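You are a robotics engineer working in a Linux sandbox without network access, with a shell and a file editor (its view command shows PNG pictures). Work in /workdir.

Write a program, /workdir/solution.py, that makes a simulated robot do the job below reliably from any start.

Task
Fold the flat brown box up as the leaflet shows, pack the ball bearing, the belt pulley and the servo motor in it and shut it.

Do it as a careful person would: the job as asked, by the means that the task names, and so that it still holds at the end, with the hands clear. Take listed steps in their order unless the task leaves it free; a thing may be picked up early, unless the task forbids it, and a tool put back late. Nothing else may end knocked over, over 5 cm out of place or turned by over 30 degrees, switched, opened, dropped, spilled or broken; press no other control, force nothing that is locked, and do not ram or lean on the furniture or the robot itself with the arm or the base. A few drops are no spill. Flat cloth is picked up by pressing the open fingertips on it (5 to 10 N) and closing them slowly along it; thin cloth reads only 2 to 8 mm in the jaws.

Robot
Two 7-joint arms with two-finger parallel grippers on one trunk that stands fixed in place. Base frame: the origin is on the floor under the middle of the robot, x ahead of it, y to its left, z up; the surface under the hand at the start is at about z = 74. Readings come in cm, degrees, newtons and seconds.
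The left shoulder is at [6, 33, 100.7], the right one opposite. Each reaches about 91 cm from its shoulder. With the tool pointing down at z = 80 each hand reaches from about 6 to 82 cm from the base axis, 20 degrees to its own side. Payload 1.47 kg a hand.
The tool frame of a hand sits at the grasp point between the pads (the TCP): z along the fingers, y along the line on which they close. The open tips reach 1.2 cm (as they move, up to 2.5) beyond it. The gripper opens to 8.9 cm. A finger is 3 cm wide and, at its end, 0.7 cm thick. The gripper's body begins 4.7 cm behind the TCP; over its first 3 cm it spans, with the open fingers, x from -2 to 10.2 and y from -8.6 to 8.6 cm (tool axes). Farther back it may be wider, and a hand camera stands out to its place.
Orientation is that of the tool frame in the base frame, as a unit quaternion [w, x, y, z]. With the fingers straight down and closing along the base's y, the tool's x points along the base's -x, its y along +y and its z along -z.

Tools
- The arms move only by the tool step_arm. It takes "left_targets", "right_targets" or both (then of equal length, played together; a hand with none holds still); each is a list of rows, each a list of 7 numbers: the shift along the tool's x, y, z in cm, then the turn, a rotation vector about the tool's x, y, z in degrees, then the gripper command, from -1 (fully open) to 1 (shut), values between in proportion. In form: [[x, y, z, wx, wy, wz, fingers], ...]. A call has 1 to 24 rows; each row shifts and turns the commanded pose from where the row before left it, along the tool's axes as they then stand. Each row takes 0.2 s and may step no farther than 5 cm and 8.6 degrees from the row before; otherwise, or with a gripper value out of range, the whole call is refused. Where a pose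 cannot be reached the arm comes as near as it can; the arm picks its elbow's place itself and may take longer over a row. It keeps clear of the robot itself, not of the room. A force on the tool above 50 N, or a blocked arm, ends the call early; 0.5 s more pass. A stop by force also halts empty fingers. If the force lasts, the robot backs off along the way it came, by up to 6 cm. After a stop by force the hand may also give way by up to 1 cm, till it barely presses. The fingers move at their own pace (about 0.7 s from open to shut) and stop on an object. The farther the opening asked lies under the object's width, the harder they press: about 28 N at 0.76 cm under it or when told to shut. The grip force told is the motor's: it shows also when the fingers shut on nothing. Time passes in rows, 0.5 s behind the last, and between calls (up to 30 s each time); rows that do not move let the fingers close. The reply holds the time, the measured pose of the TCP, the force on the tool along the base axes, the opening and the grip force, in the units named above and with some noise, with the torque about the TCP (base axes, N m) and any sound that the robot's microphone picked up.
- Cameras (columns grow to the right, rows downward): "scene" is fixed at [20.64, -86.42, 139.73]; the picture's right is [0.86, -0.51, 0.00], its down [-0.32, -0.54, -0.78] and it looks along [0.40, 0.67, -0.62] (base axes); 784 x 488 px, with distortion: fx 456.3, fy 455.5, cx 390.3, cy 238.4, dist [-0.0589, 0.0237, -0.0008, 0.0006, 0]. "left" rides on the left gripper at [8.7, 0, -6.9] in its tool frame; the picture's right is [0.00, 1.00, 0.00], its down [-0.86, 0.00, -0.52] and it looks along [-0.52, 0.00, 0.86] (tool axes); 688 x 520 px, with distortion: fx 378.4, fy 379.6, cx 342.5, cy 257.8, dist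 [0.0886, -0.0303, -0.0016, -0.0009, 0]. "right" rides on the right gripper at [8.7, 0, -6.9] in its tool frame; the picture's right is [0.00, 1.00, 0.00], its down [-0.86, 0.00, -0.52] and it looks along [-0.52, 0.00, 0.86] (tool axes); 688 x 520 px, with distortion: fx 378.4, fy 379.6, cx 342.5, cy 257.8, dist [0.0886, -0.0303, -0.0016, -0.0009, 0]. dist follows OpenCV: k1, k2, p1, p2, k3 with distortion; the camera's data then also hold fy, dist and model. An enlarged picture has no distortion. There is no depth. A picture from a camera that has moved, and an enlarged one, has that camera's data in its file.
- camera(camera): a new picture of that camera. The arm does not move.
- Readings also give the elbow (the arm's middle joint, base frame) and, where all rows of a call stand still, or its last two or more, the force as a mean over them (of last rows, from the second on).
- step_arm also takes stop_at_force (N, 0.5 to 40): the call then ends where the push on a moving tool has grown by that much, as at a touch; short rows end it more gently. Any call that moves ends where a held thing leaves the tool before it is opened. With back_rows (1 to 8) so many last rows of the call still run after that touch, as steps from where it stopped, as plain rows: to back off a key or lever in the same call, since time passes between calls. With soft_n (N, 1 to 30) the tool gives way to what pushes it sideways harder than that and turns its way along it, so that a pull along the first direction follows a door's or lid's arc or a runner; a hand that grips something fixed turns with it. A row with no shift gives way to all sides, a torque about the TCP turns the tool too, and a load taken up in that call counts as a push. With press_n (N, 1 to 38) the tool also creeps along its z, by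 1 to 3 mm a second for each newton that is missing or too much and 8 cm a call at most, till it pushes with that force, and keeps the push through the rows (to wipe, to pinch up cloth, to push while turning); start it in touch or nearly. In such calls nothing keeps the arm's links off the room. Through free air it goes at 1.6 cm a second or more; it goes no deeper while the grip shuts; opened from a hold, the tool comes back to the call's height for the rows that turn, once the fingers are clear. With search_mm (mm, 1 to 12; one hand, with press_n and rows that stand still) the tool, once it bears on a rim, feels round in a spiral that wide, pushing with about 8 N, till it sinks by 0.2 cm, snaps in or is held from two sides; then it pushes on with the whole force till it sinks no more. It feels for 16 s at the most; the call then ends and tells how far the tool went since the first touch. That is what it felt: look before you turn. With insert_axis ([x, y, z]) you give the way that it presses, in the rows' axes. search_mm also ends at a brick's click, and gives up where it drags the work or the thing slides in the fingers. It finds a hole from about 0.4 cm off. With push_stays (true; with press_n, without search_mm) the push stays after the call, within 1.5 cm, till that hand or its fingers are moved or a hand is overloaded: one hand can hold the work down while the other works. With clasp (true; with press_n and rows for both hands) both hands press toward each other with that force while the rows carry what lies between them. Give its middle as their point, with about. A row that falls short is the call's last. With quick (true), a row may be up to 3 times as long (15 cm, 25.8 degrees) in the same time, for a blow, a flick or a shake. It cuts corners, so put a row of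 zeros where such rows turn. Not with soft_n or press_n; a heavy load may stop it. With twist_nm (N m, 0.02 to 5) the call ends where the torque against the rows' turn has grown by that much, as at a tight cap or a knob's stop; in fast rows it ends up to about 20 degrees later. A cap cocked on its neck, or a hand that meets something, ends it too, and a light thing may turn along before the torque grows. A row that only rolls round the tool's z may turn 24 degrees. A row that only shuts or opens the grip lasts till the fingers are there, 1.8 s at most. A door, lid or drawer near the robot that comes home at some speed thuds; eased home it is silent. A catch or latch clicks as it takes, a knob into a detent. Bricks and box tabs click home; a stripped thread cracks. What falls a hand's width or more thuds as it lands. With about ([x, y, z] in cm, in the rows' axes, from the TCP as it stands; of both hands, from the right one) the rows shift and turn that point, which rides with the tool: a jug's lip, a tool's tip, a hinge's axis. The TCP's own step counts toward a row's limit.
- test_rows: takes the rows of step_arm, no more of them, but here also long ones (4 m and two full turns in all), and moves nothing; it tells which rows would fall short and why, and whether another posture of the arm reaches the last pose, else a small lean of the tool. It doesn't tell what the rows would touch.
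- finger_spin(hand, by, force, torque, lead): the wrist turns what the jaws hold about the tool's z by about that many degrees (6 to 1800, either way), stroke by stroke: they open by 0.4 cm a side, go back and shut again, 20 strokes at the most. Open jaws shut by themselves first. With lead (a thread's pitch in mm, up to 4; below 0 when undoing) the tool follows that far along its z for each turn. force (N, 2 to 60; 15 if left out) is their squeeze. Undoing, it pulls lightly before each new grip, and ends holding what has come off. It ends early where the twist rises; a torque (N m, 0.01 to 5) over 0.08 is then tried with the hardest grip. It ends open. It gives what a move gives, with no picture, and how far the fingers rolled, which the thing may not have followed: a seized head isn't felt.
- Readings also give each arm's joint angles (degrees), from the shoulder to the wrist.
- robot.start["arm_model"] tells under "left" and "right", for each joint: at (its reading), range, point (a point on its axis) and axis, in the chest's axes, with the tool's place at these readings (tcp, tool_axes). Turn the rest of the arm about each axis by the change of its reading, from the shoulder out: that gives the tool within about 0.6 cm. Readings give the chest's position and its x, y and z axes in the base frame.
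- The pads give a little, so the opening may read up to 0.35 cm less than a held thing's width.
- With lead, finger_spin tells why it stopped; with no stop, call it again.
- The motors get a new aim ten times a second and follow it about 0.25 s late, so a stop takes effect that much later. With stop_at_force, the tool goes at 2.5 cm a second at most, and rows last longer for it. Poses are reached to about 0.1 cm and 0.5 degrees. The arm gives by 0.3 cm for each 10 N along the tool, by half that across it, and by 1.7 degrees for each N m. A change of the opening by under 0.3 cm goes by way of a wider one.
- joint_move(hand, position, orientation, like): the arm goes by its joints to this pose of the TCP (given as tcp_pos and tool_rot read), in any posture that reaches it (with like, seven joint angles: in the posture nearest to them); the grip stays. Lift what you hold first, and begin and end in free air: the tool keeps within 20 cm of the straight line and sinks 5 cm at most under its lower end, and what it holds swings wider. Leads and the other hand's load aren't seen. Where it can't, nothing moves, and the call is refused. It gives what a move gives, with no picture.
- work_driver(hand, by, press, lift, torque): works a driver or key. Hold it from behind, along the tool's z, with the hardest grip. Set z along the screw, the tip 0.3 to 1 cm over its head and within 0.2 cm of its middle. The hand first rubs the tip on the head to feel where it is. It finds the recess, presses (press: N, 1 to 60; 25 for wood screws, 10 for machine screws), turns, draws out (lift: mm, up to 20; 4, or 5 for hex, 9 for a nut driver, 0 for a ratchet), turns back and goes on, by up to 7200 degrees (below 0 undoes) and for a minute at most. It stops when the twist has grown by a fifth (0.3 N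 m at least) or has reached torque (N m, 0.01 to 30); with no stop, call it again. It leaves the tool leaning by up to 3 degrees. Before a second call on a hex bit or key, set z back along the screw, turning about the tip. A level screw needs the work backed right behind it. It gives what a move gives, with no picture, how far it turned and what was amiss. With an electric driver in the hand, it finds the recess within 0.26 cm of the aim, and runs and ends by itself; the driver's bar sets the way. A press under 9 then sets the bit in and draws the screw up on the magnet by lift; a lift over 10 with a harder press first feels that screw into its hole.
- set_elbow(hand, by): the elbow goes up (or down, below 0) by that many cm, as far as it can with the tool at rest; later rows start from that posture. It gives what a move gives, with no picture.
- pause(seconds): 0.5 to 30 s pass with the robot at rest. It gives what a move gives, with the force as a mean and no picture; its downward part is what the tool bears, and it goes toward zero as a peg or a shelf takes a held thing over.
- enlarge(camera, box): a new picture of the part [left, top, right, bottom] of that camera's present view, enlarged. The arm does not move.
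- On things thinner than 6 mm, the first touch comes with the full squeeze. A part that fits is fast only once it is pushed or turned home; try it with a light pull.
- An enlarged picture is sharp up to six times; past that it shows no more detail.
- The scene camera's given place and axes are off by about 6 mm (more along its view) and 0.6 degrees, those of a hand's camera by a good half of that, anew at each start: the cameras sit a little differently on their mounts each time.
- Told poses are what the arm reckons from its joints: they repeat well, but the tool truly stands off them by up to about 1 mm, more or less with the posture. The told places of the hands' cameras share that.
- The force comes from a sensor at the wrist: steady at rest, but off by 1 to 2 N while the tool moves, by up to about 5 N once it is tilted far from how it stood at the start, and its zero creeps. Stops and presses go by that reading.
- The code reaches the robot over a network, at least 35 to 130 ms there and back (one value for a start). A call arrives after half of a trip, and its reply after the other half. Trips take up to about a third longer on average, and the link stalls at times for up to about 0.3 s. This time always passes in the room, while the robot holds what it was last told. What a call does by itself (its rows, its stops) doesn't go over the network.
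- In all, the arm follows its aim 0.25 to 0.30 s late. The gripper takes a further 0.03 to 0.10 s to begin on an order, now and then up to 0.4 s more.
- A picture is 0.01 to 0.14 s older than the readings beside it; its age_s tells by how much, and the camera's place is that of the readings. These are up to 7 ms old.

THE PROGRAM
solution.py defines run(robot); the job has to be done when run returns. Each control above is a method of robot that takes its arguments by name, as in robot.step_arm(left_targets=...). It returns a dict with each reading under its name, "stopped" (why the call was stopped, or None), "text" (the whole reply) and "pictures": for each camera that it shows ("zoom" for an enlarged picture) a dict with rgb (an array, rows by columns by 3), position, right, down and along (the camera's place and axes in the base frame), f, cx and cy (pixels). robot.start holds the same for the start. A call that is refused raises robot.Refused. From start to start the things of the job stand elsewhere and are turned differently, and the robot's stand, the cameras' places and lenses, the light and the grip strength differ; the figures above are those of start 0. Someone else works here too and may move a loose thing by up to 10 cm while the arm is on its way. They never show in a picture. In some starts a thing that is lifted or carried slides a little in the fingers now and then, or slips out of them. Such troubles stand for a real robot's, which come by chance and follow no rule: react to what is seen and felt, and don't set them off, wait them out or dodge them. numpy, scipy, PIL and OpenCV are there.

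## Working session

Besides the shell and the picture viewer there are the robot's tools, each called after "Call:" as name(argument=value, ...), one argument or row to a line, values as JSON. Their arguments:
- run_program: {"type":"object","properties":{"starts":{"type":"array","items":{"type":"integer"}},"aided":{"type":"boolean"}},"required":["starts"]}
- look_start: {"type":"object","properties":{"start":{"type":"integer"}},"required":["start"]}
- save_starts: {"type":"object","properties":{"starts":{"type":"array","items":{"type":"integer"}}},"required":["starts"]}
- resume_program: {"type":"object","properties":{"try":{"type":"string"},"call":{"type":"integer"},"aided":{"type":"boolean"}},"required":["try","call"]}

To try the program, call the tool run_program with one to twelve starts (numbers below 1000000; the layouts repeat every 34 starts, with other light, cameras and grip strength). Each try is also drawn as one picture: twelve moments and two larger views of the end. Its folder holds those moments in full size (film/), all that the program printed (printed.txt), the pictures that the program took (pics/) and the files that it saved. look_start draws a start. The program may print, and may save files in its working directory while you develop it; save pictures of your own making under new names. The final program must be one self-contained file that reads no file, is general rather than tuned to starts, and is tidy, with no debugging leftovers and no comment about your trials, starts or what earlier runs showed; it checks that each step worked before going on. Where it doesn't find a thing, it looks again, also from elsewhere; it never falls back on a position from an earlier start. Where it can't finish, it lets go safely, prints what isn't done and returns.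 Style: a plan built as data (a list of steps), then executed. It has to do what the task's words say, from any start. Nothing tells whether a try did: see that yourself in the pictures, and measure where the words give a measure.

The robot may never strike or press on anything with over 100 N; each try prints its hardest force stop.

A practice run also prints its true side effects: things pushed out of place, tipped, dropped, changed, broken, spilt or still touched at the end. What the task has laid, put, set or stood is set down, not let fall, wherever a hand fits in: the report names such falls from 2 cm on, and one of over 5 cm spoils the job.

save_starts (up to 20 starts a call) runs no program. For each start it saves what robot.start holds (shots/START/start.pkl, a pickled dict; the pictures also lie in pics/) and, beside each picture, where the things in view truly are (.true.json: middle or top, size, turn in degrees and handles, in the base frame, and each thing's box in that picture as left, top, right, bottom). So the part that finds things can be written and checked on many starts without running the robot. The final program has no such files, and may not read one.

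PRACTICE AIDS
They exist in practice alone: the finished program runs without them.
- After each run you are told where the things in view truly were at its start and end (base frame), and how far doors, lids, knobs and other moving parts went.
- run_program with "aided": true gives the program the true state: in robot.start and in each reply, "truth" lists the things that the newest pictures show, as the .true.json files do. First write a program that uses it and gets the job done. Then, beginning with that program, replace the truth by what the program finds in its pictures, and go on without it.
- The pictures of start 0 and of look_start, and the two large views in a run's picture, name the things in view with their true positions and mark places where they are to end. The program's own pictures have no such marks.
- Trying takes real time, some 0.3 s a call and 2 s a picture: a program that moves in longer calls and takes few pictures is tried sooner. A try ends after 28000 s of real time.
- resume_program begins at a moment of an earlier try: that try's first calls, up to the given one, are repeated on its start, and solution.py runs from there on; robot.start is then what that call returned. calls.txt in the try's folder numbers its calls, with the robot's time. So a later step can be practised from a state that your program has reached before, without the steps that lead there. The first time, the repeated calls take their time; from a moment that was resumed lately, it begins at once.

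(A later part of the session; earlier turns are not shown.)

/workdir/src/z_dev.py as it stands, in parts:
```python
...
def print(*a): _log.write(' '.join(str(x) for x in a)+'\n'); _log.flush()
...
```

```bash
cd /workdir && ./lg
```

```text
/workdir/runs/041_start4/
Sf=72 Sn=73 Efn=80 Ebf=79 Ebn=80
== lift_front t= 177.7
  1 mv L[-0.09 21.07 9.95] R[1.97 -4.99 0.36]F[-0.8 1.5 10.6] 
  5 press R[0.01 -2.98 0.33]F[0.6 -1.1 19.1] 
 10 mv L[0.06 21.30 0.07]F[-0.9 5.7 1.8] 
 11 mv L[0.09 21.27 0.07]F[-2.2 9.7 3.5] 
 12 mv L[0.10 21.22 0.91]F[-0.4 9.5 0.3] FW=3 WT=2 IW=1
 13 mv L[0.12 20.97 1.95]F[-0.9 10.9 1.1] FW=4 WT=6 IW=5
 14 mv L[0.19 20.58 2.91]F[-1.3 12.8 2.7] R[0.04 -3.14 0.35]F[0.2 -3.9 21.1] box[0.1 -0.2 0.1]0/0 WT=11 IW=10
 15 mv L[0.27 19.66 3.85]F[-0.6 10.9 4.2] box[0.1 -0.3 0.1]-1/0 FW=1 WT=22 IW=18
 16 mv L[0.28 18.69 4.72]F[-0.7 9.4 6.7] FW=0 WT=36 IW=19
 17 mv L[0.02 22.40 0.34] WT=12 IW=4
== relocate t= 210.6
== roll_front t= 210.6
 19 mv R[10.92 -1.97 2.23] w4.99 
 20 mv R[10.09 -1.96 2.21]F[0.3 -0.2 1.8] w0.29/25N Sf=90
 22 mv L[-6.38 8.38 6.29]F[-4.2 2.4 2.4] w8.71/2N R[10.19 -2.16 2.18]F[2.3 -2.5 1.6] w0.32/25N Sn=89 Efn=88 Ebn=79 FW=71 WT=56 IW=14
 23 mv L[-6.61 5.52 4.04]F[-0.6 3.0 8.3] w8.80/5N Sn=88 Efn=94 FW=90 WT=75 IW=15
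 24 mv L[-8.10 7.44 3.53]F[-1.2 0.1 4.6] w8.71/3N R[9.92 -1.85 2.19]F[-2.1 -0.3 2.8] w0.32/25N box[-0.3 0.1 0.1]1/0 Sf=89 Sn=89 Efn=95 WT=87 IW=13
 25 mv L[-5.45 8.17 3.40]F[-2.4 0.1 3.0] w8.71/2N Sf=90 Efn=93 WT=86 IW=12
 26 mv L[-5.40 6.60 3.90]F[-1.5 1.5 2.3] w4.84/2N Efn=92 WT=90 IW=13
 27 mv L[-5.29 6.68 2.88]F[-0.8 -0.1 6.2] w4.39/2N box[0.0 -0.1 0.1]1/0 Sn=90 Efn=91 WT=98 IW=21
 28 mv L[-5.26 7.11 2.07]F[-0.9 0.3 1.3] w3.52/3N box[-0.1 -0.0 0.2]1/0 Efn=90 IW=41 STOP row 2 (left hand): the held thing left the tool
 29 mv L[-5.28 7.50 1.69]F[1.0 -0.7 5.6] w2.56/3N box[-0.1 -0.1 0.2]1/0 IW=58
 30 mv L[-5.26 8.04 1.82]F[0.9 -0.8 4.5] w1.84/27N Sn=89 FW=89 WT=83 IW=84
 31 mv L[-5.27 7.92 1.85]F[-1.3 3.6 9.2] w1.88/26N Sn=88 Efn=92 FW=90 WT=78 IW=89
 32 mv L[-5.49 8.15 7.54] Sn=73 Efn=80 FW=39 WT=57 IW=47
 33 touch L[-5.46 8.10 5.93] Sn=74 Efn=81 FW=30 WT=62 IW=53
 34 mv L[-5.49 8.16 10.91] Sn=73 Efn=80 FW=40 WT=55 IW=45
== relocate t= 248.7
== slide_box [0, 11, 0] t= 248.7
 36 mv R[10.07 8.93 2.19] w0.29/25N box[-0.1 10.9 0.2]1/0 FW=41
 37 mv R[10.06 8.95 10.15] w3.00 box[-0.3 10.9 0.2]1/0 Sf=72 FW=42
== relocate t= 253.4
== crease_flap t= 253.4
 40 touch L[0.01 -19.97 0.60]F[-1.4 -1.1 0.5] 
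 41 press L[-0.01 -19.94 0.42]F[-2.4 4.2 19.5] 
 45 touch R[0.02 -36.27 0.15]F[1.0 -1.3 0.4] FL=1
 46 mv R[0.02 -36.25 -0.01]F[-1.1 -8.7 3.6] FL=0
 47 mv R[0.01 -36.24 -0.00]F[-1.4 -15.1 4.5] 
 48 mv L[-0.00 -19.92 0.42]F[-3.3 5.9 21.9] R[0.01 -36.17 0.48]F[2.3 -15.4 -0.1] FL=6
 49 mv R[-0.00 -35.99 1.15]F[2.1 -16.7 0.0] FL=15
 50 mv R[0.01 -35.70 1.91]F[-0.1 -17.9 3.3] FL=25
 51 mv R[0.02 -35.30 2.62]F[-2.4 -18.1 7.5] FL=36
 52 mv R[0.00 -37.30 0.27] FL=14
 53 mv R[0.13 -28.48 0.68]F[-3.6 0.0 12.6] FL=172
 54 mv R[-0.02 -34.09 9.75] FL=90
 55 mv L[-0.38 -19.71 0.57]F[0.2 -0.6 2.2] 
== relocate t= 292.4
== crease_wing 1 t= 292.4
 58 touch L[-1.53 -19.54 0.60]F[-1.5 -0.6 1.0] 
 59 press L[-1.52 -19.52 0.42]F[-7.3 2.6 20.1] 
 62 mv L[-1.52 -19.53 0.42]F[-7.8 3.5 22.7] R[16.45 -21.54 0.12] 
 63 touch R[15.45 -21.50 0.19]F[1.5 -0.4 0.4] Wf=1
 64 mv R[15.44 -21.51 -0.00]F[8.9 0.1 2.8] Wf=0
 65 mv R[15.39 -21.58 0.04]F[15.0 0.1 0.5] box[-0.1 0.0 0.2]-1/0 
 66 mv R[15.27 -21.60 0.72]F[15.1 -0.0 -0.7] Wf=9
 67 mv R[15.07 -21.63 1.47]F[15.5 -0.9 -0.1] Wf=19
 68 mv R[14.76 -21.64 2.24]F[14.4 -0.9 2.5] Wf=30
 69 mv R[14.24 -21.62 3.01]F[13.6 -1.1 5.7] Wf=41
 70 mv R[16.51 -21.52 0.25] Wf=17
 71 mv R[7.91 -25.90 0.62]F[-4.2 0.5 11.8] Wf=172
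 72 mv R[13.30 -26.09 9.69] box[-0.1 -0.1 0.2]-1/0 Wf=91
 73 mv L[-1.60 -19.09 0.57]F[-2.0 -1.7 2.2] box[-0.1 0.3 0.1]-1/0 
== relocate t= 331.3
== crease_wing -1 t= 331.3
 74 mv L[-1.69 -19.63 0.71]F[-13.4 -0.0 2.6] R[-2.37 -23.84 10.06]F[12.7 -0.8 -2.6]  !right hand out of reach, approached as far as the arm can: row 15 (row 15: the arm would meet the other arm; short by 0.4 cm and 2.0 degrees)
 75 mv R[-2.40 -23.83 10.04]F[12.0 -1.3 -2.5]  !right hand out of reach, approached as far as the arm can: row 1 (row 1: the arm would meet the other arm; short by 1.3 cm and 8.0 degrees)
FAILED a hand can't reach where it should
END Sf=72 Sn=73 Efn=80 Ebf=79 Ebn=79 FW=42 WT=55 IW=45 Wf=91 FL=90
```

```bash
cd /workdir; ls; cat mk.sh; cat lg; cat src/a_motion.py
```

```text
dev
geo.py
lg
mk.sh
pics
runs
shots
solution.py
src
start0
summ.py
v
#!/bin/bash
cd /workdir; cat src/[a-y]_*.py src/z_dev.py > solution.py; if [ -n "$2" ]; then cat $2 >> solution.py; fi
echo "def run(robot): dev(robot,[$1])" >> solution.py; python -c "import ast;ast.parse(open('solution.py').read())"
#!/bin/bash
d=$(ls -d /workdir/runs/*/ | tail -${1:-1} | head -1); echo $d; cat $(find $d -name log.txt) | grep -v '^ *[0-9]* \(mv\|touch\|jm\) [LR]\[[^]]*\] *\(box\[-\?0.[01] -\?0.[01] 0.[12]\]-\?0/0\)\? *$' | sed 's/ box\[-\?0.[01] -\?0.[01] 0.[12]\]-\?0\/0//; s/stopped in row/row/' | cut -c1-230
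import re

import numpy as np
from scipy.spatial.transform import Rotation

HANDS = ("left", "right")
SHOULDERS = {"left": np.array([6.0, 33.0, 100.7]), "right": np.array([6.0, -33.0, 100.7])}
JAW_SPAN = 8.9
GIVE = 0.038  # cm that a hand strays outward for each newton it presses down
UP = np.array([0.0, 0.0, 1.0])


class Failed(Exception):
    """A step could not be done."""


def turn(axis, degrees):
    """Rotation matrix for a turn about an axis."""
    axis = np.asarray(axis, float)
    return Rotation.from_rotvec(np.radians(degrees) * axis / np.linalg.norm(axis)).as_matrix()


def heading(degrees):
    """Level unit vector."""
    return np.array([np.cos(np.radians(degrees)), np.sin(np.radians(degrees)), 0.0])


def down(yaw=0.0, lean=0.0, toward=0.0):
    """Tool pointing down, its camera toward `yaw`, its wrist leaning by `lean` toward `toward`."""
    return turn(heading(toward + 90), lean) @ turn(UP, yaw) @ np.diag([1.0, -1.0, -1.0])


def finger_length(opening):
    """How far the fingertips stand out beyond the TCP."""
    return np.sqrt(5.5 ** 2 - (opening / 2 - 0.85) ** 2) - 3.0


def outward(hand, aim):
    """Level direction from a hand's shoulder to an aim."""
    way = (aim.tcp - SHOULDERS[hand]) * [1, 1, 0]
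    return way / np.linalg.norm(way)


def bearing_of(vector):
    return np.degrees(np.arctan2(vector[1], vector[0]))


def wrist_turn(hand, aim):
    """The tool's yaw, counted so that the wrist never has to turn the camera through the direction of its shoulder."""
    azimuth = bearing_of(outward(hand, aim))
    return azimuth + (bearing_of(aim.rot[:, 0]) - azimuth + 180) % 360 - 180


class Aim:
    """A pose of a hand, given by the point between its fingertips, and the opening of its jaws."""

    def __init__(self, tip, rot, opening=0.0):
        self.tip, self.rot, self.opening = np.asarray(tip, float), rot, opening
        self.tcp = self.tip - finger_length(opening) * rot[:, 2]

    @classmethod
    def at_tcp(cls, tcp, rot, opening):
        return cls(tcp + finger_length(opening) * rot[:, 2], rot, opening)

    def shifted(self, by):
        return Aim(self.tip + by, self.rot, self.opening)

    def raised(self, by):
        return self.shifted(by * UP)

    def opened(self, opening):
        return Aim(self.tip, self.rot, opening)


class Arms:
    """Moves the hands along paths of aims and keeps track of what they were last told."""

    def __init__(self, robot):
        self.robot, self.reply = robot, robot.start
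        self.told, self.opening, self.clicks = {}, {}, 0
        for hand in HANDS:
            self.told[hand] = self.pose(hand)
            self.opening[hand] = self.width(hand) if self.width(hand) > 0.4 else 0.0

    def pose(self, hand):
        w, x, y, z = self.reply[hand + "_tool_rot"]
        return np.array(self.reply[hand + "_tcp_pos"], float), Rotation.from_quat([x, y, z, w]).as_matrix()

    def width(self, hand):
        return self.reply[hand + "_width"]

    def force(self, hand):
        return np.array(self.reply.get(hand + "_mean force", self.reply[hand + "_wrist_force"]), float)

    def here(self, hand):
        """Where the hand is, as an aim."""
        return Aim.at_tcp(*self.pose(hand), self.opening[hand])

    def call(self, control, **arguments):
        self.reply = getattr(self.robot, control)(**arguments)
        self.clicks += sum(line.count("click") for line in self.reply["text"].splitlines() if line.startswith("heard"))
        trace(self, control, arguments)
        return self.reply

    def divide(self, paths, step, swing):
        """Cuts the paths into equally many aims, each within a row's reach of the one before."""
        stops = {hand: [] for hand in paths}
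        last = {hand: self.told[hand] for hand in paths}
        for index in range(max(map(len, paths.values()))):
            aims = {hand: path[min(index, len(path) - 1)] for hand, path in paths.items()}
            shifts = {hand: aim.tcp - last[hand][0] for hand, aim in aims.items()}
            turns = {hand: Rotation.from_matrix(last[hand][1].T @ aim.rot).as_rotvec() for hand, aim in aims.items()}
            count = int(np.ceil(max(max(np.linalg.norm(shifts[hand]) / step, np.degrees(np.linalg.norm(turns[hand])) / swing)
                                    for hand in aims) - 1e-6)) or 1
            for hand, aim in aims.items():
                for share in np.linspace(0, 1, count + 1)[1:]:
                    rot = last[hand][1] @ Rotation.from_rotvec(share * turns[hand]).as_matrix()
                    stops[hand].append(Aim.at_tcp(last[hand][0] + share * shifts[hand], rot, aim.opening))
                last[hand] = aim.tcp, aim.rot
        return stops

    def rows(self, hand, aims):
        rows, (tcp, rot) = [], self.told[hand]
        for aim in aims:
            spin = Rotation.from_matrix(rot.T @ aim.rot).as_rotvec(degrees=True)
            rows.append([float(value) for value in (*(rot.T @ (aim.tcp - tcp)), *spin, 1 - 2 * aim.opening / JAW_SPAN)])
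            tcp, rot = aim.tcp, aim.rot
        return rows

    def move(self, paths, step=4.0, swing=8.0, free=False, carrying=False, **options):
        """Plays one path a hand, together. Returns why the move was stopped, or None."""
        paths = {hand: path if isinstance(path, list) else [path] for hand, path in paths.items()}
        while all(paths.values()):
            paths = self.divide(paths, step, swing)
            done = min(24, *map(len, paths.values()))
            reply = self.call("step_arm", **{hand + "_targets": self.rows(hand, path[:done]) for hand, path in paths.items()},
                              **options)
            stopped = reply["stopped"]
            if any(float(short) > 0.6 for short in re.findall(r"short by ([\d.]+) cm", reply["text"])):
                self.told = {hand: self.pose(hand) for hand in HANDS}
                raise Failed("a hand can't reach where it should")
            emptied = re.search(r"row (\d+).*left the tool", stopped or "")
            if emptied:
                done = min(done, int(emptied.group(1)))
            for hand, path in paths.items():
                adrift = stopped or "out of reach" in reply["text"] or "press_n" in options or (free and done == len(path))
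                self.opening[hand] = path[done - 1].opening
                self.told[hand] = self.pose(hand) if adrift else (path[done - 1].tcp, path[done - 1].rot)
            if stopped and (carrying or not emptied):
                return stopped
            paths = {hand: path[done:] for hand, path in paths.items()}
        return None

    def swing_to(self, hand, aim, like):
        """Goes through free air by the joints, into the posture nearest to `like`."""
        x, y, z, w = Rotation.from_matrix(aim.rot).as_quat()
        self.call("joint_move", hand=hand, position=[float(value) for value in aim.tcp],
                  orientation=[float(w), float(x), float(y), float(z)], like=[float(value) for value in like])
        self.told[hand] = self.pose(hand)

    def touch(self, hand, aim, force=3.0, step=0.15):
        """Creeps toward the aim. Returns where the hand met something, or None."""
        stopped = self.move({hand: aim}, step=step, stop_at_force=force)
        return self.here(hand) if stopped else None

    def press(self, hand, force, pull=(0, 0, 0)):
        """From a touch, presses straight down until the hand is next moved, tugging sideways by `pull`."""
        aim = self.here(hand)
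        aim = aim.shifted(np.asarray(pull, float) - GIVE * force * outward(hand, aim))
        self.move({hand: [aim] * 4}, step=0.25, press_n=force, push_stays=True,
                  insert_axis=[float(value) for value in aim.rot.T @ -UP])

    def rise(self, hand, by):
        """Lifts the hand straight up into free air."""
        self.told[hand] = self.pose(hand)
        self.move({hand: self.here(hand).raised(by)}, step=2.5, free=True)

    def route(self, hand, aim, height):
        """A path to the aim by way of a safe height, the wrist turning the way that its joint allows."""
        start = self.here(hand)
        twist = wrist_turn(hand, aim) - wrist_turn(hand, start)
        tilt = Rotation.from_matrix(turn(UP, -twist) @ aim.rot @ start.rot.T).as_rotvec()
        first, last = (end.raised(max(0.0, height - end.tip[2])) for end in (start, aim))
        count = int(max(abs(twist) / 40, 1)) + 1
        return [Aim(first.tip + share * (last.tip - first.tip),
                    turn(UP, share * twist) @ Rotation.from_rotvec(share * tilt).as_matrix() @ start.rot, aim.opening)
                for share in np.linspace(0, 1, count + 1)] + [aim]

    def travel(self, aims, height):
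        """Takes the hands through free air to their aims."""
        self.told.update({hand: self.pose(hand) for hand in aims})
        stopped = self.move({hand: self.route(hand, aim, height) for hand, aim in aims.items()}, free=True)
        if stopped or any(np.linalg.norm(self.here(hand).tip - aim.tip) > 1.0 for hand, aim in aims.items()):
            raise Failed("a hand didn't get where it should")
```

```bash
cd /workdir; cat src/c_fold.py; cat src/z_dev.py
```

```text
# The blank, in its own frame: x across it, y from the middle of the floor toward the front wall.
CARD = 0.3
HALF_X, HALF_Y, WALL = 10.15, 8.65, 5.32
EAR_Y = 8.33
PAD = 1.5


class Box:
    """Where the box stands."""

    def __init__(self, x, y, yaw, table):
        self.origin, self.yaw = np.array([x, y, table], float), yaw
        self.rot = turn(UP, yaw)

    def world(self, points):
        return self.origin + np.asarray(points, float) @ self.rot.T

    def local(self, points):
        return (np.asarray(points, float) - self.origin) @ self.rot

    def aim(self, point, rot, opening=0.0):
        return Aim(self.world(point), self.rot @ rot, opening)


def posture(hand, aim):
    """Joint angles with the elbow up, as a pattern for reaching the aim."""
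    side = 1 if hand == "left" else -1
    azimuth = np.degrees(np.arctan2(aim.tcp[1] - 33 * side, aim.tcp[0] - 6))
    yaw = np.degrees(np.arctan2(aim.rot[1, 0], aim.rot[0, 0]))
    return [-side * azimuth, 10, 0, 110, 0, 60, side * ((yaw - azimuth + 180) % 360 - 180)]


def swing(job, hand, aim):
    job.arms.swing_to(hand, aim, posture(hand, aim))


def travel(job, hand, aim, height=10):
    job.arms.travel({hand: aim}, job.box.origin[2] + height)


def park(job, hands=HANDS):
    for hand in hands:
        swing(job, hand, Aim([42, 22 if hand == "left" else -42, job.box.origin[2] + 24], down()))


def land(job, hand, point, rot):
    """Sets the shut fingers down on the card."""
    arms, aim = job.arms, job.box.aim([*point, CARD], rot)
    travel(job, hand, aim.raised(1.0))
    touched = arms.touch(hand, aim.raised(-0.9))
    if touched is None:
        raise Failed("the card isn't under the fingers")
    return touched


def hold(job, hand, point, rot, force, pull=(0, 0, 0)):
    land(job, hand, point, rot)
    job.arms.press(hand, force, job.box.rot @ pull)


def carry_blank(job, hand="right"):
    arms, box, goal = job.arms, job.box, job.goal
    lean = turn([0, 1, 0], -5)

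    def at(box, opening=0.0, height=WALL - 2.0):
        return box.aim([-HALF_X, 0, CARD / 2] + lean @ [0, -3, height], lean @ down(-90), opening)

    travel(job, hand, at(box, 5))
    arms.move({hand: [at(box)] * 4})
    path = []
    count = int(max(np.linalg.norm(goal.origin - box.origin), abs(goal.yaw - box.yaw) / 2)) + 2
    for share in np.linspace(0, 1, count):
        x, y, z = box.origin + share * (goal.origin - box.origin)
        path.append(at(Box(x, y, box.yaw + share * (goal.yaw - box.yaw), z)))
    arms.move({hand: path})
    arms.move({hand: [at(goal, 4)] * 3 + [at(goal, 4, 12)]}, step=2.5, free=True)
    job.box = goal


class Crease:
    """A crease that lies on the table, with the panel beyond it, as met by the narrow side of the shut fingers."""

    def __init__(self, box, hinge, outward, length, yaw):
        self.box, self.hinge, self.out, self.length = box, np.array([*hinge, 0.0]), heading(outward), length
        self.along, self.rot = heading(outward + 90), down(yaw)

    def aim(self, out, height, along=0.0):
        return self.box.aim(self.hinge + (out + PAD) * self.out + along * self.along + height * UP, self.rot)

    def out_of(self, aim):
        return (self.box.local(aim.tip) - self.hinge) @ self.out - PAD

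    def on_panel(self, angle, overlap, along=0.0):
        """The fingers against the outside of the panel, reaching `overlap` down from its edge."""
        c, s = np.cos(np.radians(angle)), np.sin(np.radians(angle))
        if angle <= 90:
            return self.aim(self.length * c + CARD / 2 * s, max(0.2, CARD / 2 * (1 - c) + self.length * s - overlap), along)
        return self.aim((self.length - overlap) * c + CARD / 2 * s, CARD / 2 * (1 - c) + (self.length - overlap) * s, along)


def lift_edge(job, hand, crease, push, top):
    """Pushes on the edge of a flat panel and carries it up by friction. Returns whether it came along."""
    arms, edge = job.arms, crease.length
    out = job.box.rot @ crease.out
    travel(job, hand, crease.aim(edge + 0.8, 0.6), 0)
    touched = arms.touch(hand, crease.aim(edge + 0.8, -0.4))
    table = touched.tip[2] - job.box.origin[2] if touched else -0.2
    arms.move({hand: [crease.aim(edge + 0.8, table + 0.3), crease.aim(edge + 0.8, table + 0.1)]})
    touched = arms.touch(hand, crease.aim(edge - 0.8, table + 0.1), force=4, step=0.1)
    if touched is None:
        raise Failed("the edge of the card isn't there")
    crease.hinge += (crease.out_of(touched) - edge) * crease.out
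    sunk = table - 0.1 - 0.02 * push * out @ outward(hand, touched)
    bite = push / 25
    arms.move({hand: [crease.aim(edge, sunk)] + [crease.aim(edge - bite, sunk)] * 3})
    bite += np.clip((push - arms.force(hand) @ out) / 15, 0, 0.8)
    arms.move({hand: [crease.aim(edge - bite, sunk)] * 3})
    for first in range(0, top, 12):
        angles = np.radians(first + np.array([4, 8, 12, 12, 12]))
        arms.move({hand: [crease.aim((edge - bite) * np.cos(a), sunk + (edge - bite) * np.sin(a)) for a in angles]})
        felt = arms.force(hand) @ (out * np.cos(angles[-1]) + UP * np.sin(angles[-1]))
        if felt < 2.5:
            break
        bite += np.clip((push - felt) / 20, -0.3, 0.3)
    high = arms.here(hand).tip[2] - job.box.origin[2]
    arms.move({hand: [crease.aim(edge + 1.1, high), crease.aim(edge + 1.1, 0.3)]}, step=1.0, free=True)
    return felt >= 2.5


def sweep(job, hand, crease, peak, slide=0.0):
    """Pushes a lifted panel over to `peak` degrees, sliding along it away from the other hand, and lets it come back."""
    out = job.box.rot @ crease.out
    path = [crease.on_panel(a, np.interp(a, [10, 60], [0.7, 1.2]), np.interp(a, [60, 120], [0, slide]))
            .shifted(-np.interp(a, [35, 75], [0.7, 0]) * out) for a in np.linspace(10, peak, 22)]
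    job.arms.move({hand: path[:1] + path + path[-1:]})
    back = [crease.on_panel(a, 1.2, slide) for a in np.arange(min(peak, 180) - 13, 60, -15)]
    job.arms.move({hand: back + [back[-1].raised(7)]}, free=True)


def fold_side(job, side):
    arms, box = job.arms, job.box
    yaw = 0 if side > 0 else 180
    crease = Crease(box, [side * HALF_X, 0], yaw, WALL, yaw)
    travel(job, "right", crease.aim(WALL + 0.8, 3))
    hold(job, "left", [-1.5 if side > 0 else 1.0, 2.5], down(20, 20, 110), 24, 0.65 * crease.out)
    if not lift_edge(job, "right", crease, 16, 48):
        raise Failed("the side didn't come up")
    sweep(job, "right", crease, 153, -side * 5)
    arms.rise("left", 10)
    travel(job, "left", box.aim([-5, 22, 14], down(0)))


def fold_ear(job, hand, side, end):
    """Takes an ear by its top edge and rolls it round its crease, far enough for it to spring back to square."""
    arms, box = job.arms, job.box
    lean = turn([0, 1, 0], 5 * side)
    foot = np.array([side * HALF_X, end * EAR_Y, CARD / 2])

    def at(angle, opening=0.0, height=WALL - 1.7):
        roll = lean @ turn(UP, side * end * angle)
        return box.aim(foot + roll @ [0, end * 4.2, height], roll @ down(-90 * side * end), opening)

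    travel(job, hand, at(0, 5))
    arms.move({hand: [at(0)] * 4})
    arms.move({hand: [at(angle) for angle in np.linspace(0, 152, 20)] + [at(152)] * 2})
    arms.move({hand: [at(angle) for angle in np.linspace(152, 82, 10)] + [at(82, 2)] * 3 + [at(82, 2, 12)]}, step=2.5, free=True)


def fold_ears(job):
    travel(job, "right", job.box.aim([5, -14, 12], down(0)))
    hold(job, "left", [-3, 12.5], down(20, 25, 110), 10)
    for side, end in ((1, 1), (1, -1), (-1, -1)):
        fold_ear(job, "right", side, end)
    hold(job, "right", [2, -5], down(0, 25, -90), 10)
    job.arms.rise("left", 10)
    fold_ear(job, "left", -1, 1)


def between(keys, counts):
    """Rows of numbers that run evenly from each key to the next."""
    keys = np.array(keys, float)
    return [first + share * (last - first) for first, last, count in zip(keys, keys[1:], counts)
            for share in np.linspace(0, 1, count + 1)[1:]]


def pinch_side(job, hand, side, y):
    """Takes a side between the jaws, which stands it upright."""
    aim = job.box.aim([side * HALF_X, y, 2.2], down(-90))
    travel(job, hand, aim.opened(5).shifted(job.box.rot @ [0.7 * side, 0, 0]))
    job.arms.move({hand: [aim] * 5})


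def lift_front(job):
    arms, box = job.arms, job.box
    travel(job, "left", box.aim([0, 21, 10], down(90)))
    arms.rise("right", 2)
    hold(job, "right", [0, -3], down(0, 28, -90), 20, [0, 0.3, 0])
    if not lift_edge(job, "left", Crease(box, [0, HALF_Y + WALL], 90, 5.74, 90), 10.5, 60):
        raise Failed("the front didn't come up")
    arms.rise("right", 9)


def roll_front(job):
    """One finger rolls the front wall over the ears while the other keeps the near side upright, then backs the wall."""
    arms, box = job.arms, job.box

    def at(x, y, z, opening, lean, yaw):
        rot = down(yaw, lean, yaw + 90)
        return box.aim([x, y + PAD * np.sin(np.radians(yaw)), z] - rot[:, 1] * opening / 2, rot, opening)

    keys = [(-4.9, 20.5, 0.3, 0, 0, 90), (-4.9, 19.4, 0.6, 0, 0, 90), (-4.9, 18.2, 2.7, 0, 0, 90), (-4.9, 16.0, 5.2, 8.6, 0, 90),
            (-4.9, 12.3, 7.4, 8.6, 20, 90), (-4.9, 7.0, 8.2, 8.6, 28, 90), (-2.5, 7.0, 8.2, 8.6, 28, 90), (-2.4, 5.4, 7.3, 8.6, 25, 90),
            (-2.5, 4.4, 6.3, 8.6, 23, 90), (-2.9, 4.1, 5.0, 8.6, 22, 90), (-5.5, 4.1, 4.8, 8.6, 22, 90), (-5.5, 3.7, 4.8, 8.6, 22, 45),
            (-5.5, 4.3, 4.8, 8.6, 22, 0), (-5.5, 4.3, 4.8, 5.0, 22, 0), (-5.5, 4.8, 3.3, 4.4, 20, 0), (-5.5, 5.6, 2.1, 3.4, 14, 0),
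            (-5.5, 6.4, 1.4, 2.5, 5, 0)]
    counts = [2, 3, 5, 5, 6, 3, 3, 3, 4, 3, 6, 6, 6, 2, 2, 2]
    pinch_side(job, "right", 1, -2)
    travel(job, "left", at(*keys[0]), 0)
    path = [at(*row) for row in between(keys, counts)]
    for first, last in zip([0,24,34,43,49,55,57,59],[24,34,43,49,55,57,59,61]):
        arms.move({"left": path[first:last]})

    def astride(lean, opening=0.0, height=1.3):
        return box.aim([-5.5, 8.15, height], down(0, lean, 90), opening)

    arms.move({"left": [astride(0)] * 3 + [astride(lean, 0, 1.6) for lean in (3, 6, 9, 9, 9)]})
    arms.move({"left": [astride(lean) for lean in (4, 0, -4, -4, -4)]})
    arms.move({"left": [astride(0, 3)] * 3 + [astride(0, 3, 7.5)] + [astride(0, 0, 7.5)] * 2}, free=True)
    arms.touch("left", astride(0, 0, 4.5), force=6)
    arms.rise("left", 5)
    travel(job, "left", box.aim([-12, 30, 14], down(0)))


def slide_box(job, by):
    """Moves the box by the side that the right hand holds."""
    arms, box = job.arms, job.box
    aim = arms.here("right").shifted(box.rot @ by)
    arms.move({"right": aim}, step=1.0)
    arms.move({"right": [aim.opened(3)] * 3 + [aim.opened(3).raised(8)]}, free=True)
    job.box = Box(*box.world(by)[:2], box.yaw, box.origin[2])


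def crease_flap(job):
    arms, box = job.arms, job.box
    crease = Crease(box, [0, -30.24], -90, 4.46, -90)
    travel(job, "right", crease.aim(crease.length + 0.8, 3))
    hold(job, "left", [0, -20], down(20, 30, 115), 22, 0.4 * crease.out)
    if not lift_edge(job, "right", crease, 16, 48):
        raise Failed("the flap didn't come up")
    sweep(job, "right", crease, 185)
    arms.rise("left", 2)


def crease_wing(job, side):
    arms, box = job.arms, job.box
    yaw = 0 if side > 0 else 180
    crease = Crease(box, [side * 9.68, -21.5], yaw, 4.42, yaw)
    travel(job, "right", crease.aim(crease.length + 0.8, 3))
    hold(job, "left", [-1.5 if side > 0 else 1.5, -19.5], down(20, 30, 115), 22, 0.55 * crease.out)
    if not lift_edge(job, "right", crease, 14, 48):
        raise Failed("the wing didn't come up")
    sweep(job, "right", crease, 185, -side * 4.5)
    arms.rise("left", 2)

np.set_printoptions(precision=2,suppress=True,linewidth=200)
_log=open('log.txt','w'); T={}; JOB=None; N=[0]; VERB=[2]
def print(*a): _log.write(' '.join(str(x) for x in a)+'\n'); _log.flush()
def note(r):
    t=r.get('truth')
    if t:
        if isinstance(t,dict): t=t.get('things',[])
        for x in t: T[x['name'].replace('flat brown box ','')]=x
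SH={'left side':'Sf','right side':'Sn','left front ear':'Eff','right front ear':'Efn','left back ear':'Ebf','right back ear':'Ebn','front wall':'FW','wall top':'WT','inner wall':'IW','back wall':'BW','lid':'LID','left lid wing':'Wf','right lid wing':'Wn','lid flap':'FL'}
_prev={}
def angles(all=False):
    o=[]
    for k,s in SH.items():
        if k in T and 'now' in T[k]:
            v=round(T[k]['now'])
            if (all and v) or abs(v-_prev.get(k,0))>=1: o.append(f'{s}={v}')
            _prev[k]=v
    return ' '.join(o)
def f1(v): return '['+' '.join(f'{x:.1f}' for x in v)+']'
def f2(v): return '['+' '.join(f'{x:.2f}' for x in v)+']'
def trace(arms,control,a):
    r=arms.reply; note(r); N[0]+=1
    if not VERB[0] and not ('out of reach' in r['text']): return
    box=JOB.box; s=f"{N[0]:3d} {'jm' if control=='joint_move' else 'press' if 'press_n' in a else 'touch' if 'stop_at_force' in a else 'mv' if control=='step_arm' else control}"
    for h in HANDS:
        if h+'_targets' in a or a.get('hand')==h or (VERB[0]>1 and np.linalg.norm(arms.force(h))>3 and np.linalg.norm(arms.force(h)-_prev.get(h,0))>2.5):
            tcp,rot=arms.pose(h); w=arms.width(h)
            s+=f" {h[0].upper()}{f2(box.local(tcp+finger_length(w)*rot[:,2]))}"
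            F=arms.force(h)@box.rot; _prev[h]=arms.force(h)
            if np.linalg.norm(F)>1.6: s+=f"F{f1(F)}"
            if w>0.05: s+=f" w{w:.2f}"+(f"/{r[h+'_finger_force']:.0f}N" if r[h+'_finger_force']>1 else '')
    if 'flat brown box' in T:
        b=T['flat brown box']; d=box.local(b['centre']); dy=(b['yaw']-box.yaw)%360-180
        k=f"{f1(d)}{dy:.0f}/{b['tilt']}"
        if k!=_prev.get('box'): s+=' box'+k
        _prev['box']=k
    s+=' '+angles()
    if r['stopped'] and 'as much' not in r['stopped']: s+=' STOP '+r['stopped'].split(';')[0][:110]
    for l in r['text'].split('\n'):
        if 'reach' in l or 'sound' in l.lower() or 'click' in l.lower() or 'heard' in l.lower(): s+=' !'+l[:160]
    print(s)
def true_box():
    b=T['flat brown box']; return Box(b['centre'][0],b['centre'][1],(b['yaw']%360)-180,74.0)
def relocate(job): job.box=true_box()
class Job: pass
def dev(robot,steps):
    global JOB
    note(robot.start); job=JOB=Job(); job.arms=Arms(robot); job.box=true_box(); print(angles(True))
    job.goal=Box(np.clip(job.box.origin[0]-4,48,56),-16,0,74.0)
    for f,*a in steps:
        print('==',f.__name__,*a,'t=',job.arms.reply['time'])
        try: f(job,*a)
        except (Failed,robot.Refused) as e: print('FAILED',e); break
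    print('END',angles(True))

def snap(job,cam,name,box=None):
    from PIL import Image
    r=job.arms.robot.enlarge(camera=cam,box=box) if box else job.arms.robot.camera(camera=cam)
    note(r); Image.fromarray(r['pictures']['zoom' if box else cam]['rgb']).save(name+'.png')
```

```bash
cd /workdir; ls v pics dev runs | head -150; ./lg | head -80; python -c "
import json;d=json.load(open('shots/4/pics/000_scene.true.json'));print(json.dumps(d)[:6000])"
```

```text
dev:
e1.py
e2.py
e3.py
e4.py
e5.py
kin.py
lib.py
o2.py
outline.py
top.py
x.py

pics:

runs:
003_start3
004_start3
005_start4
006_start4
007_start4
008_start4
009_start2
010_start4
011_start4
012_start4
013_start4
014_start4
015_start33
016_start4
017_start27
018_start27
019_start2
020_start2
021_start4
022_start4
023_start4
024_start4
025_start4
026_start4
027_start4
028_start4
029_start4
030_start4
031_start4
032_start4
033_start4
034_start4
035_start4
036_start4
037_start4
038_start4
039_start4
040_start4
041_start4

v:
a.png
ims.pkl
m0.png
m1.png
/workdir/runs/041_start4/
Sf=72 Sn=73 Efn=80 Ebf=79 Ebn=80
== lift_front t= 177.7
  1 mv L[-0.09 21.07 9.95] R[1.97 -4.99 0.36]F[-0.8 1.5 10.6] 
  5 press R[0.01 -2.98 0.33]F[0.6 -1.1 19.1] 
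 10 mv L[0.06 21.30 0.07]F[-0.9 5.7 1.8] 
 11 mv L[0.09 21.27 0.07]F[-2.2 9.7 3.5] 
 12 mv L[0.10 21.22 0.91]F[-0.4 9.5 0.3] FW=3 WT=2 IW=1
 13 mv L[0.12 20.97 1.95]F[-0.9 10.9 1.1] FW=4 WT=6 IW=5
 14 mv L[0.19 20.58 2.91]F[-1.3 12.8 2.7] R[0.04 -3.14 0.35]F[0.2 -3.9 21.1] box[0.1 -0.2 0.1]0/0 WT=11 IW=10
 15 mv L[0.27 19.66 3.85]F[-0.6 10.9 4.2] box[0.1 -0.3 0.1]-1/0 FW=1 WT=22 IW=18
 16 mv L[0.28 18.69 4.72]F[-0.7 9.4 6.7] FW=0 WT=36 IW=19
 17 mv L[0.02 22.40 0.34] WT=12 IW=4
== relocate t= 210.6
== roll_front t= 210.6
 19 mv R[10.92 -1.97 2.23] w4.99 
 20 mv R[10.09 -1.96 2.21]F[0.3 -0.2 1.8] w0.29/25N Sf=90
 22 mv L[-6.38 8.38 6.29]F[-4.2 2.4 2.4] w8.71/2N R[10.19 -2.16 2.18]F[2.3 -2.5 1.6] w0.32/25N Sn=89 Efn=88 Ebn=79 FW=71 WT=56 IW=14
 23 mv L[-6.61 5.52 4.04]F[-0.6 3.0 8.3] w8.80/5N Sn=88 Efn=94 FW=90 WT=75 IW=15
 24 mv L[-8.10 7.44 3.53]F[-1.2 0.1 4.6] w8.71/3N R[9.92 -1.85 2.19]F[-2.1 -0.3 2.8] w0.32/25N box[-0.3 0.1 0.1]1/0 Sf=89 Sn=89 Efn=95 WT=87 IW=13
 25 mv L[-5.45 8.17 3.40]F[-2.4 0.1 3.0] w8.71/2N Sf=90 Efn=93 WT=86 IW=12
 26 mv L[-5.40 6.60 3.90]F[-1.5 1.5 2.3] w4.84/2N Efn=92 WT=90 IW=13
 27 mv L[-5.29 6.68 2.88]F[-0.8 -0.1 6.2] w4.39/2N box[0.0 -0.1 0.1]1/0 Sn=90 Efn=91 WT=98 IW=21
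 28 mv L[-5.26 7.11 2.07]F[-0.9 0.3 1.3] w3.52/3N box[-0.1 -0.0 0.2]1/0 Efn=90 IW=41 STOP row 2 (left hand): the held thing left the tool
 29 mv L[-5.28 7.50 1.69]F[1.0 -0.7 5.6] w2.56/3N box[-0.1 -0.1 0.2]1/0 IW=58
 30 mv L[-5.26 8.04 1.82]F[0.9 -0.8 4.5] w1.84/27N Sn=89 FW=89 WT=83 IW=84
 31 mv L[-5.27 7.92 1.85]F[-1.3 3.6 9.2] w1.88/26N Sn=88 Efn=92 FW=90 WT=78 IW=89
 32 mv L[-5.49 8.15 7.54] Sn=73 Efn=80 FW=39 WT=57 IW=47
 33 touch L[-5.46 8.10 5.93] Sn=74 Efn=81 FW=30 WT=62 IW=53
 34 mv L[-5.49 8.16 10.91] Sn=73 Efn=80 FW=40 WT=55 IW=45
== relocate t= 248.7
== slide_box [0, 11, 0] t= 248.7
 36 mv R[10.07 8.93 2.19] w0.29/25N box[-0.1 10.9 0.2]1/0 FW=41
 37 mv R[10.06 8.95 10.15] w3.00 box[-0.3 10.9 0.2]1/0 Sf=72 FW=42
== relocate t= 253.4
== crease_flap t= 253.4
 40 touch L[0.01 -19.97 0.60]F[-1.4 -1.1 0.5] 
 41 press L[-0.01 -19.94 0.42]F[-2.4 4.2 19.5] 
 45 touch R[0.02 -36.27 0.15]F[1.0 -1.3 0.4] FL=1
 46 mv R[0.02 -36.25 -0.01]F[-1.1 -8.7 3.6] FL=0
 47 mv R[0.01 -36.24 -0.00]F[-1.4 -15.1 4.5] 
 48 mv L[-0.00 -19.92 0.42]F[-3.3 5.9 21.9] R[0.01 -36.17 0.48]F[2.3 -15.4 -0.1] FL=6
 49 mv R[-0.00 -35.99 1.15]F[2.1 -16.7 0.0] FL=15
 50 mv R[0.01 -35.70 1.91]F[-0.1 -17.9 3.3] FL=25
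 51 mv R[0.02 -35.30 2.62]F[-2.4 -18.1 7.5] FL=36
 52 mv R[0.00 -37.30 0.27] FL=14
 53 mv R[0.13 -28.48 0.68]F[-3.6 0.0 12.6] FL=172
 54 mv R[-0.02 -34.09 9.75] FL=90
 55 mv L[-0.38 -19.71 0.57]F[0.2 -0.6 2.2] 
== relocate t= 292.4
== crease_wing 1 t= 292.4
 58 touch L[-1.53 -19.54 0.60]F[-1.5 -0.6 1.0] 
 59 press L[-1.52 -19.52 0.42]F[-7.3 2.6 20.1] 
 62 mv L[-1.52 -19.53 0.42]F[-7.8 3.5 22.7] R[16.45 -21.54 0.12] 
 63 touch R[15.45 -21.50 0.19]F[1.5 -0.4 0.4] Wf=1
 64 mv R[15.44 -21.51 -0.00]F[8.9 0.1 2.8] Wf=0
 65 mv R[15.39 -21.58 0.04]F[15.0 0.1 0.5] box[-0.1 0.0 0.2]-1/0 
 66 mv R[15.27 -21.60 0.72]F[15.1 -0.0 -0.7] Wf=9
 67 mv R[15.07 -21.63 1.47]F[15.5 -0.9 -0.1] Wf=19
 68 mv R[14.76 -21.64 2.24]F[14.4 -0.9 2.5] Wf=30
 69 mv R[14.24 -21.62 3.01]F[13.6 -1.1 5.7] Wf=41
 70 mv R[16.51 -21.52 0.25] Wf=17
 71 mv R[7.91 -25.90 0.62]F[-4.2 0.5 11.8] Wf=172
 72 mv R[13.30 -26.09 9.69] box[-0.1 -0.1 0.2]-1/0 Wf=91
 73 mv L[-1.60 -19.09 0.57]F[-2.0 -1.7 2.2] box[-0.1 0.3 0.1]-1/0 
== relocate t= 331.3
== crease_wing -1 t= 331.3
 74 mv L[-1.69 -19.63 0.71]F[-13.4 -0.0 2.6] R[-2.37 -23.84 10.06]F[12.7 -0.8 -2.6]  !right hand out of reach, approached as far as the arm can: row 15 (row 15: the arm would meet the other arm; short by 0.4 cm and 2.0 degrees)
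 75 mv R[-2.40 -23.83 10.04]F[12.0 -1.3 -2.5]  !right hand out of reach, approached as far as the arm can: row 1 (row 1: the arm would meet the other arm; short by 1.3 cm and 8.0 degrees)
FAILED a hand can't reach where it should
END Sf=72 Sn=73 Efn=80 Ebf=79 Ebn=79 FW=42 WT=55 IW=45 Wf=91 FL=90
{"time_s": 0.0, "things": [{"name": "flat brown box", "centre": [57.1, -11.5, 74.1], "size": [20.3, 17.3, 0.3], "yaw": 176.0, "tilt": 0, "foot_top_z": [74.0, 74.3], "box": [331, 228, 448, 298]}, {"name": "ball bearing", "centre": [64.2, 15.6, 74.9], "size": [4.7, 4.7, 1.8], "yaw": -74.0, "tilt": 0, "foot_top_z": [74.0, 75.8], "box": [378, 172, 398, 188]}, {"name": "flat brown box inside", "top": [57.1, -11.7, 74.3], "size": [17.6, 13.6], "yaw": 176.0}, {"name": "belt pulley", "centre": [65.1, 25.3, 74.9], "size": [4.4, 4.4, 1.9], "yaw": 76.0, "tilt": 0, "foot_top_z": [74.0, 75.9], "box": [374, 154, 391, 167]}, {"name": "servo motor", "centre": [56.3, 15.7, 74.9], "size": [5.4, 4.2, 1.9], "yaw": 77.0, "tilt": 0, "foot_top_z": [74.0, 75.9], "box": [347, 176, 358, 191]}, {"name": "flat brown box back wall", "centre": [56.2, -22.8, 74.1], "moves": "turns", "axis": [-1.0, 0.08, 0.0], "pivot": [56.4, -20.1, 74.1], "now": -0.0, "shut_open": [90.0, 0.0], "box": [339, 285, 456, 321]}, {"name": "flat brown box right back ear", "centre": [43.5, -21.7, 74.1], "handles": [[43.7, -24.0, 74.1]], "moves": "turns", "axis": [-1.0, 0.08, 0.0], "pivot": [43.6, -18.8, 74.1], "now": 0.0, "shut_open": [90.0, 0.0], "box": [310, 297, 340, 325]}, {"name": "flat brown box right side", "centre": [44.3, -10.5, 74.1], "moves": "turns", "axis": [0.08, 1.0, 0.0], "pivot": [47.0, -10.7, 74.1], "now": 0.0, "shut_open": [90.0, 0.0], "box": [306, 239, 339, 301]}, {"name": "flat brown box lid", "centre": [55.4, -33.6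, 74.1], "moves": "turns", "axis": [-1.0, 0.08, 0.0], "pivot": [56.0, -25.4, 74.1], "now": 0.0, "shut_open": [90.0, 0.0], "box": [344, 306, 481, 403]}, {"name": "flat brown box right lid wing", "centre": [43.6, -33.0, 74.1], "handles": [[41.9, -34.1, 74.1]], "moves": "turns", "axis": [0.08, 1.0, 0.0], "pivot": [45.7, -32.8, 74.1], "now": 0.0, "shut_open": [90.0, 0.0], "box": [320, 322, 354, 399]}, {"name": "flat brown box left back ear", "centre": [69.0, -23.7, 74.1], "handles": [[67.8, -25.9, 74.1]], "moves": "turns", "axis": [-1.0, 0.08, 0.0], "pivot": [69.3, -20.8, 74.1], "now": 0.0, "shut_open": [90.0, 0.0], "box": [449, 280, 480, 308]}, {"name": "flat brown box front wall", "centre": [57.9, -0.2, 74.1], "moves": "turns", "axis": [1.0, -0.08, 0.0], "pivot": [57.7, -2.9, 74.1], "now": -0.0, "shut_open": [90.0, 0.0], "box": [329, 213, 427, 238]}, {"name": "flat brown box right front ear", "centre": [45.2, 0.7, 74.1], "handles": [[45.8, 2.9, 74.1]], "moves": "turns", "axis": [1.0, -0.08, 0.0], "pivot": [44.9, -2.2, 74.1], "now": -0.0, "shut_open": [90.0, 0.0], "box": [306, 222, 330, 242]}, {"name": "flat brown box left side", "centre": [69.9, -12.5, 74.1], "moves": "turns", "axis": [-0.08, -1.0, 0.0], "pivot": [67.2, -12.3, 74.1], "now": 0.0, "shut_open": [90.0, 0.0], "box": [427, 226, 475, 285]}, {"name": "flat brown box wall top", "centre": [58.2, 2.8, 74.1], "moves": "turns", "axis": [1.0, -0.08, 0.0], "pivot": [58.1, 2.4, 74.1], "now": -0.0, "shut_open": [90.0, 0.0], "box": [331, 212, 420, 222]}, {"name": "flat brown box left lid wing", "centre": [67.1, -34.8, 74.1], "handles": [[68.6, -36.2, 74.1]], "moves": "turns", "axis": [-0.08, -1.0, 0.0], "pivot": [65.1, -34.3, 74.1], "now": 0.0, "shut_open": [90.0, 0.0], "box": [454, 309, 504, 380]}]}
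```

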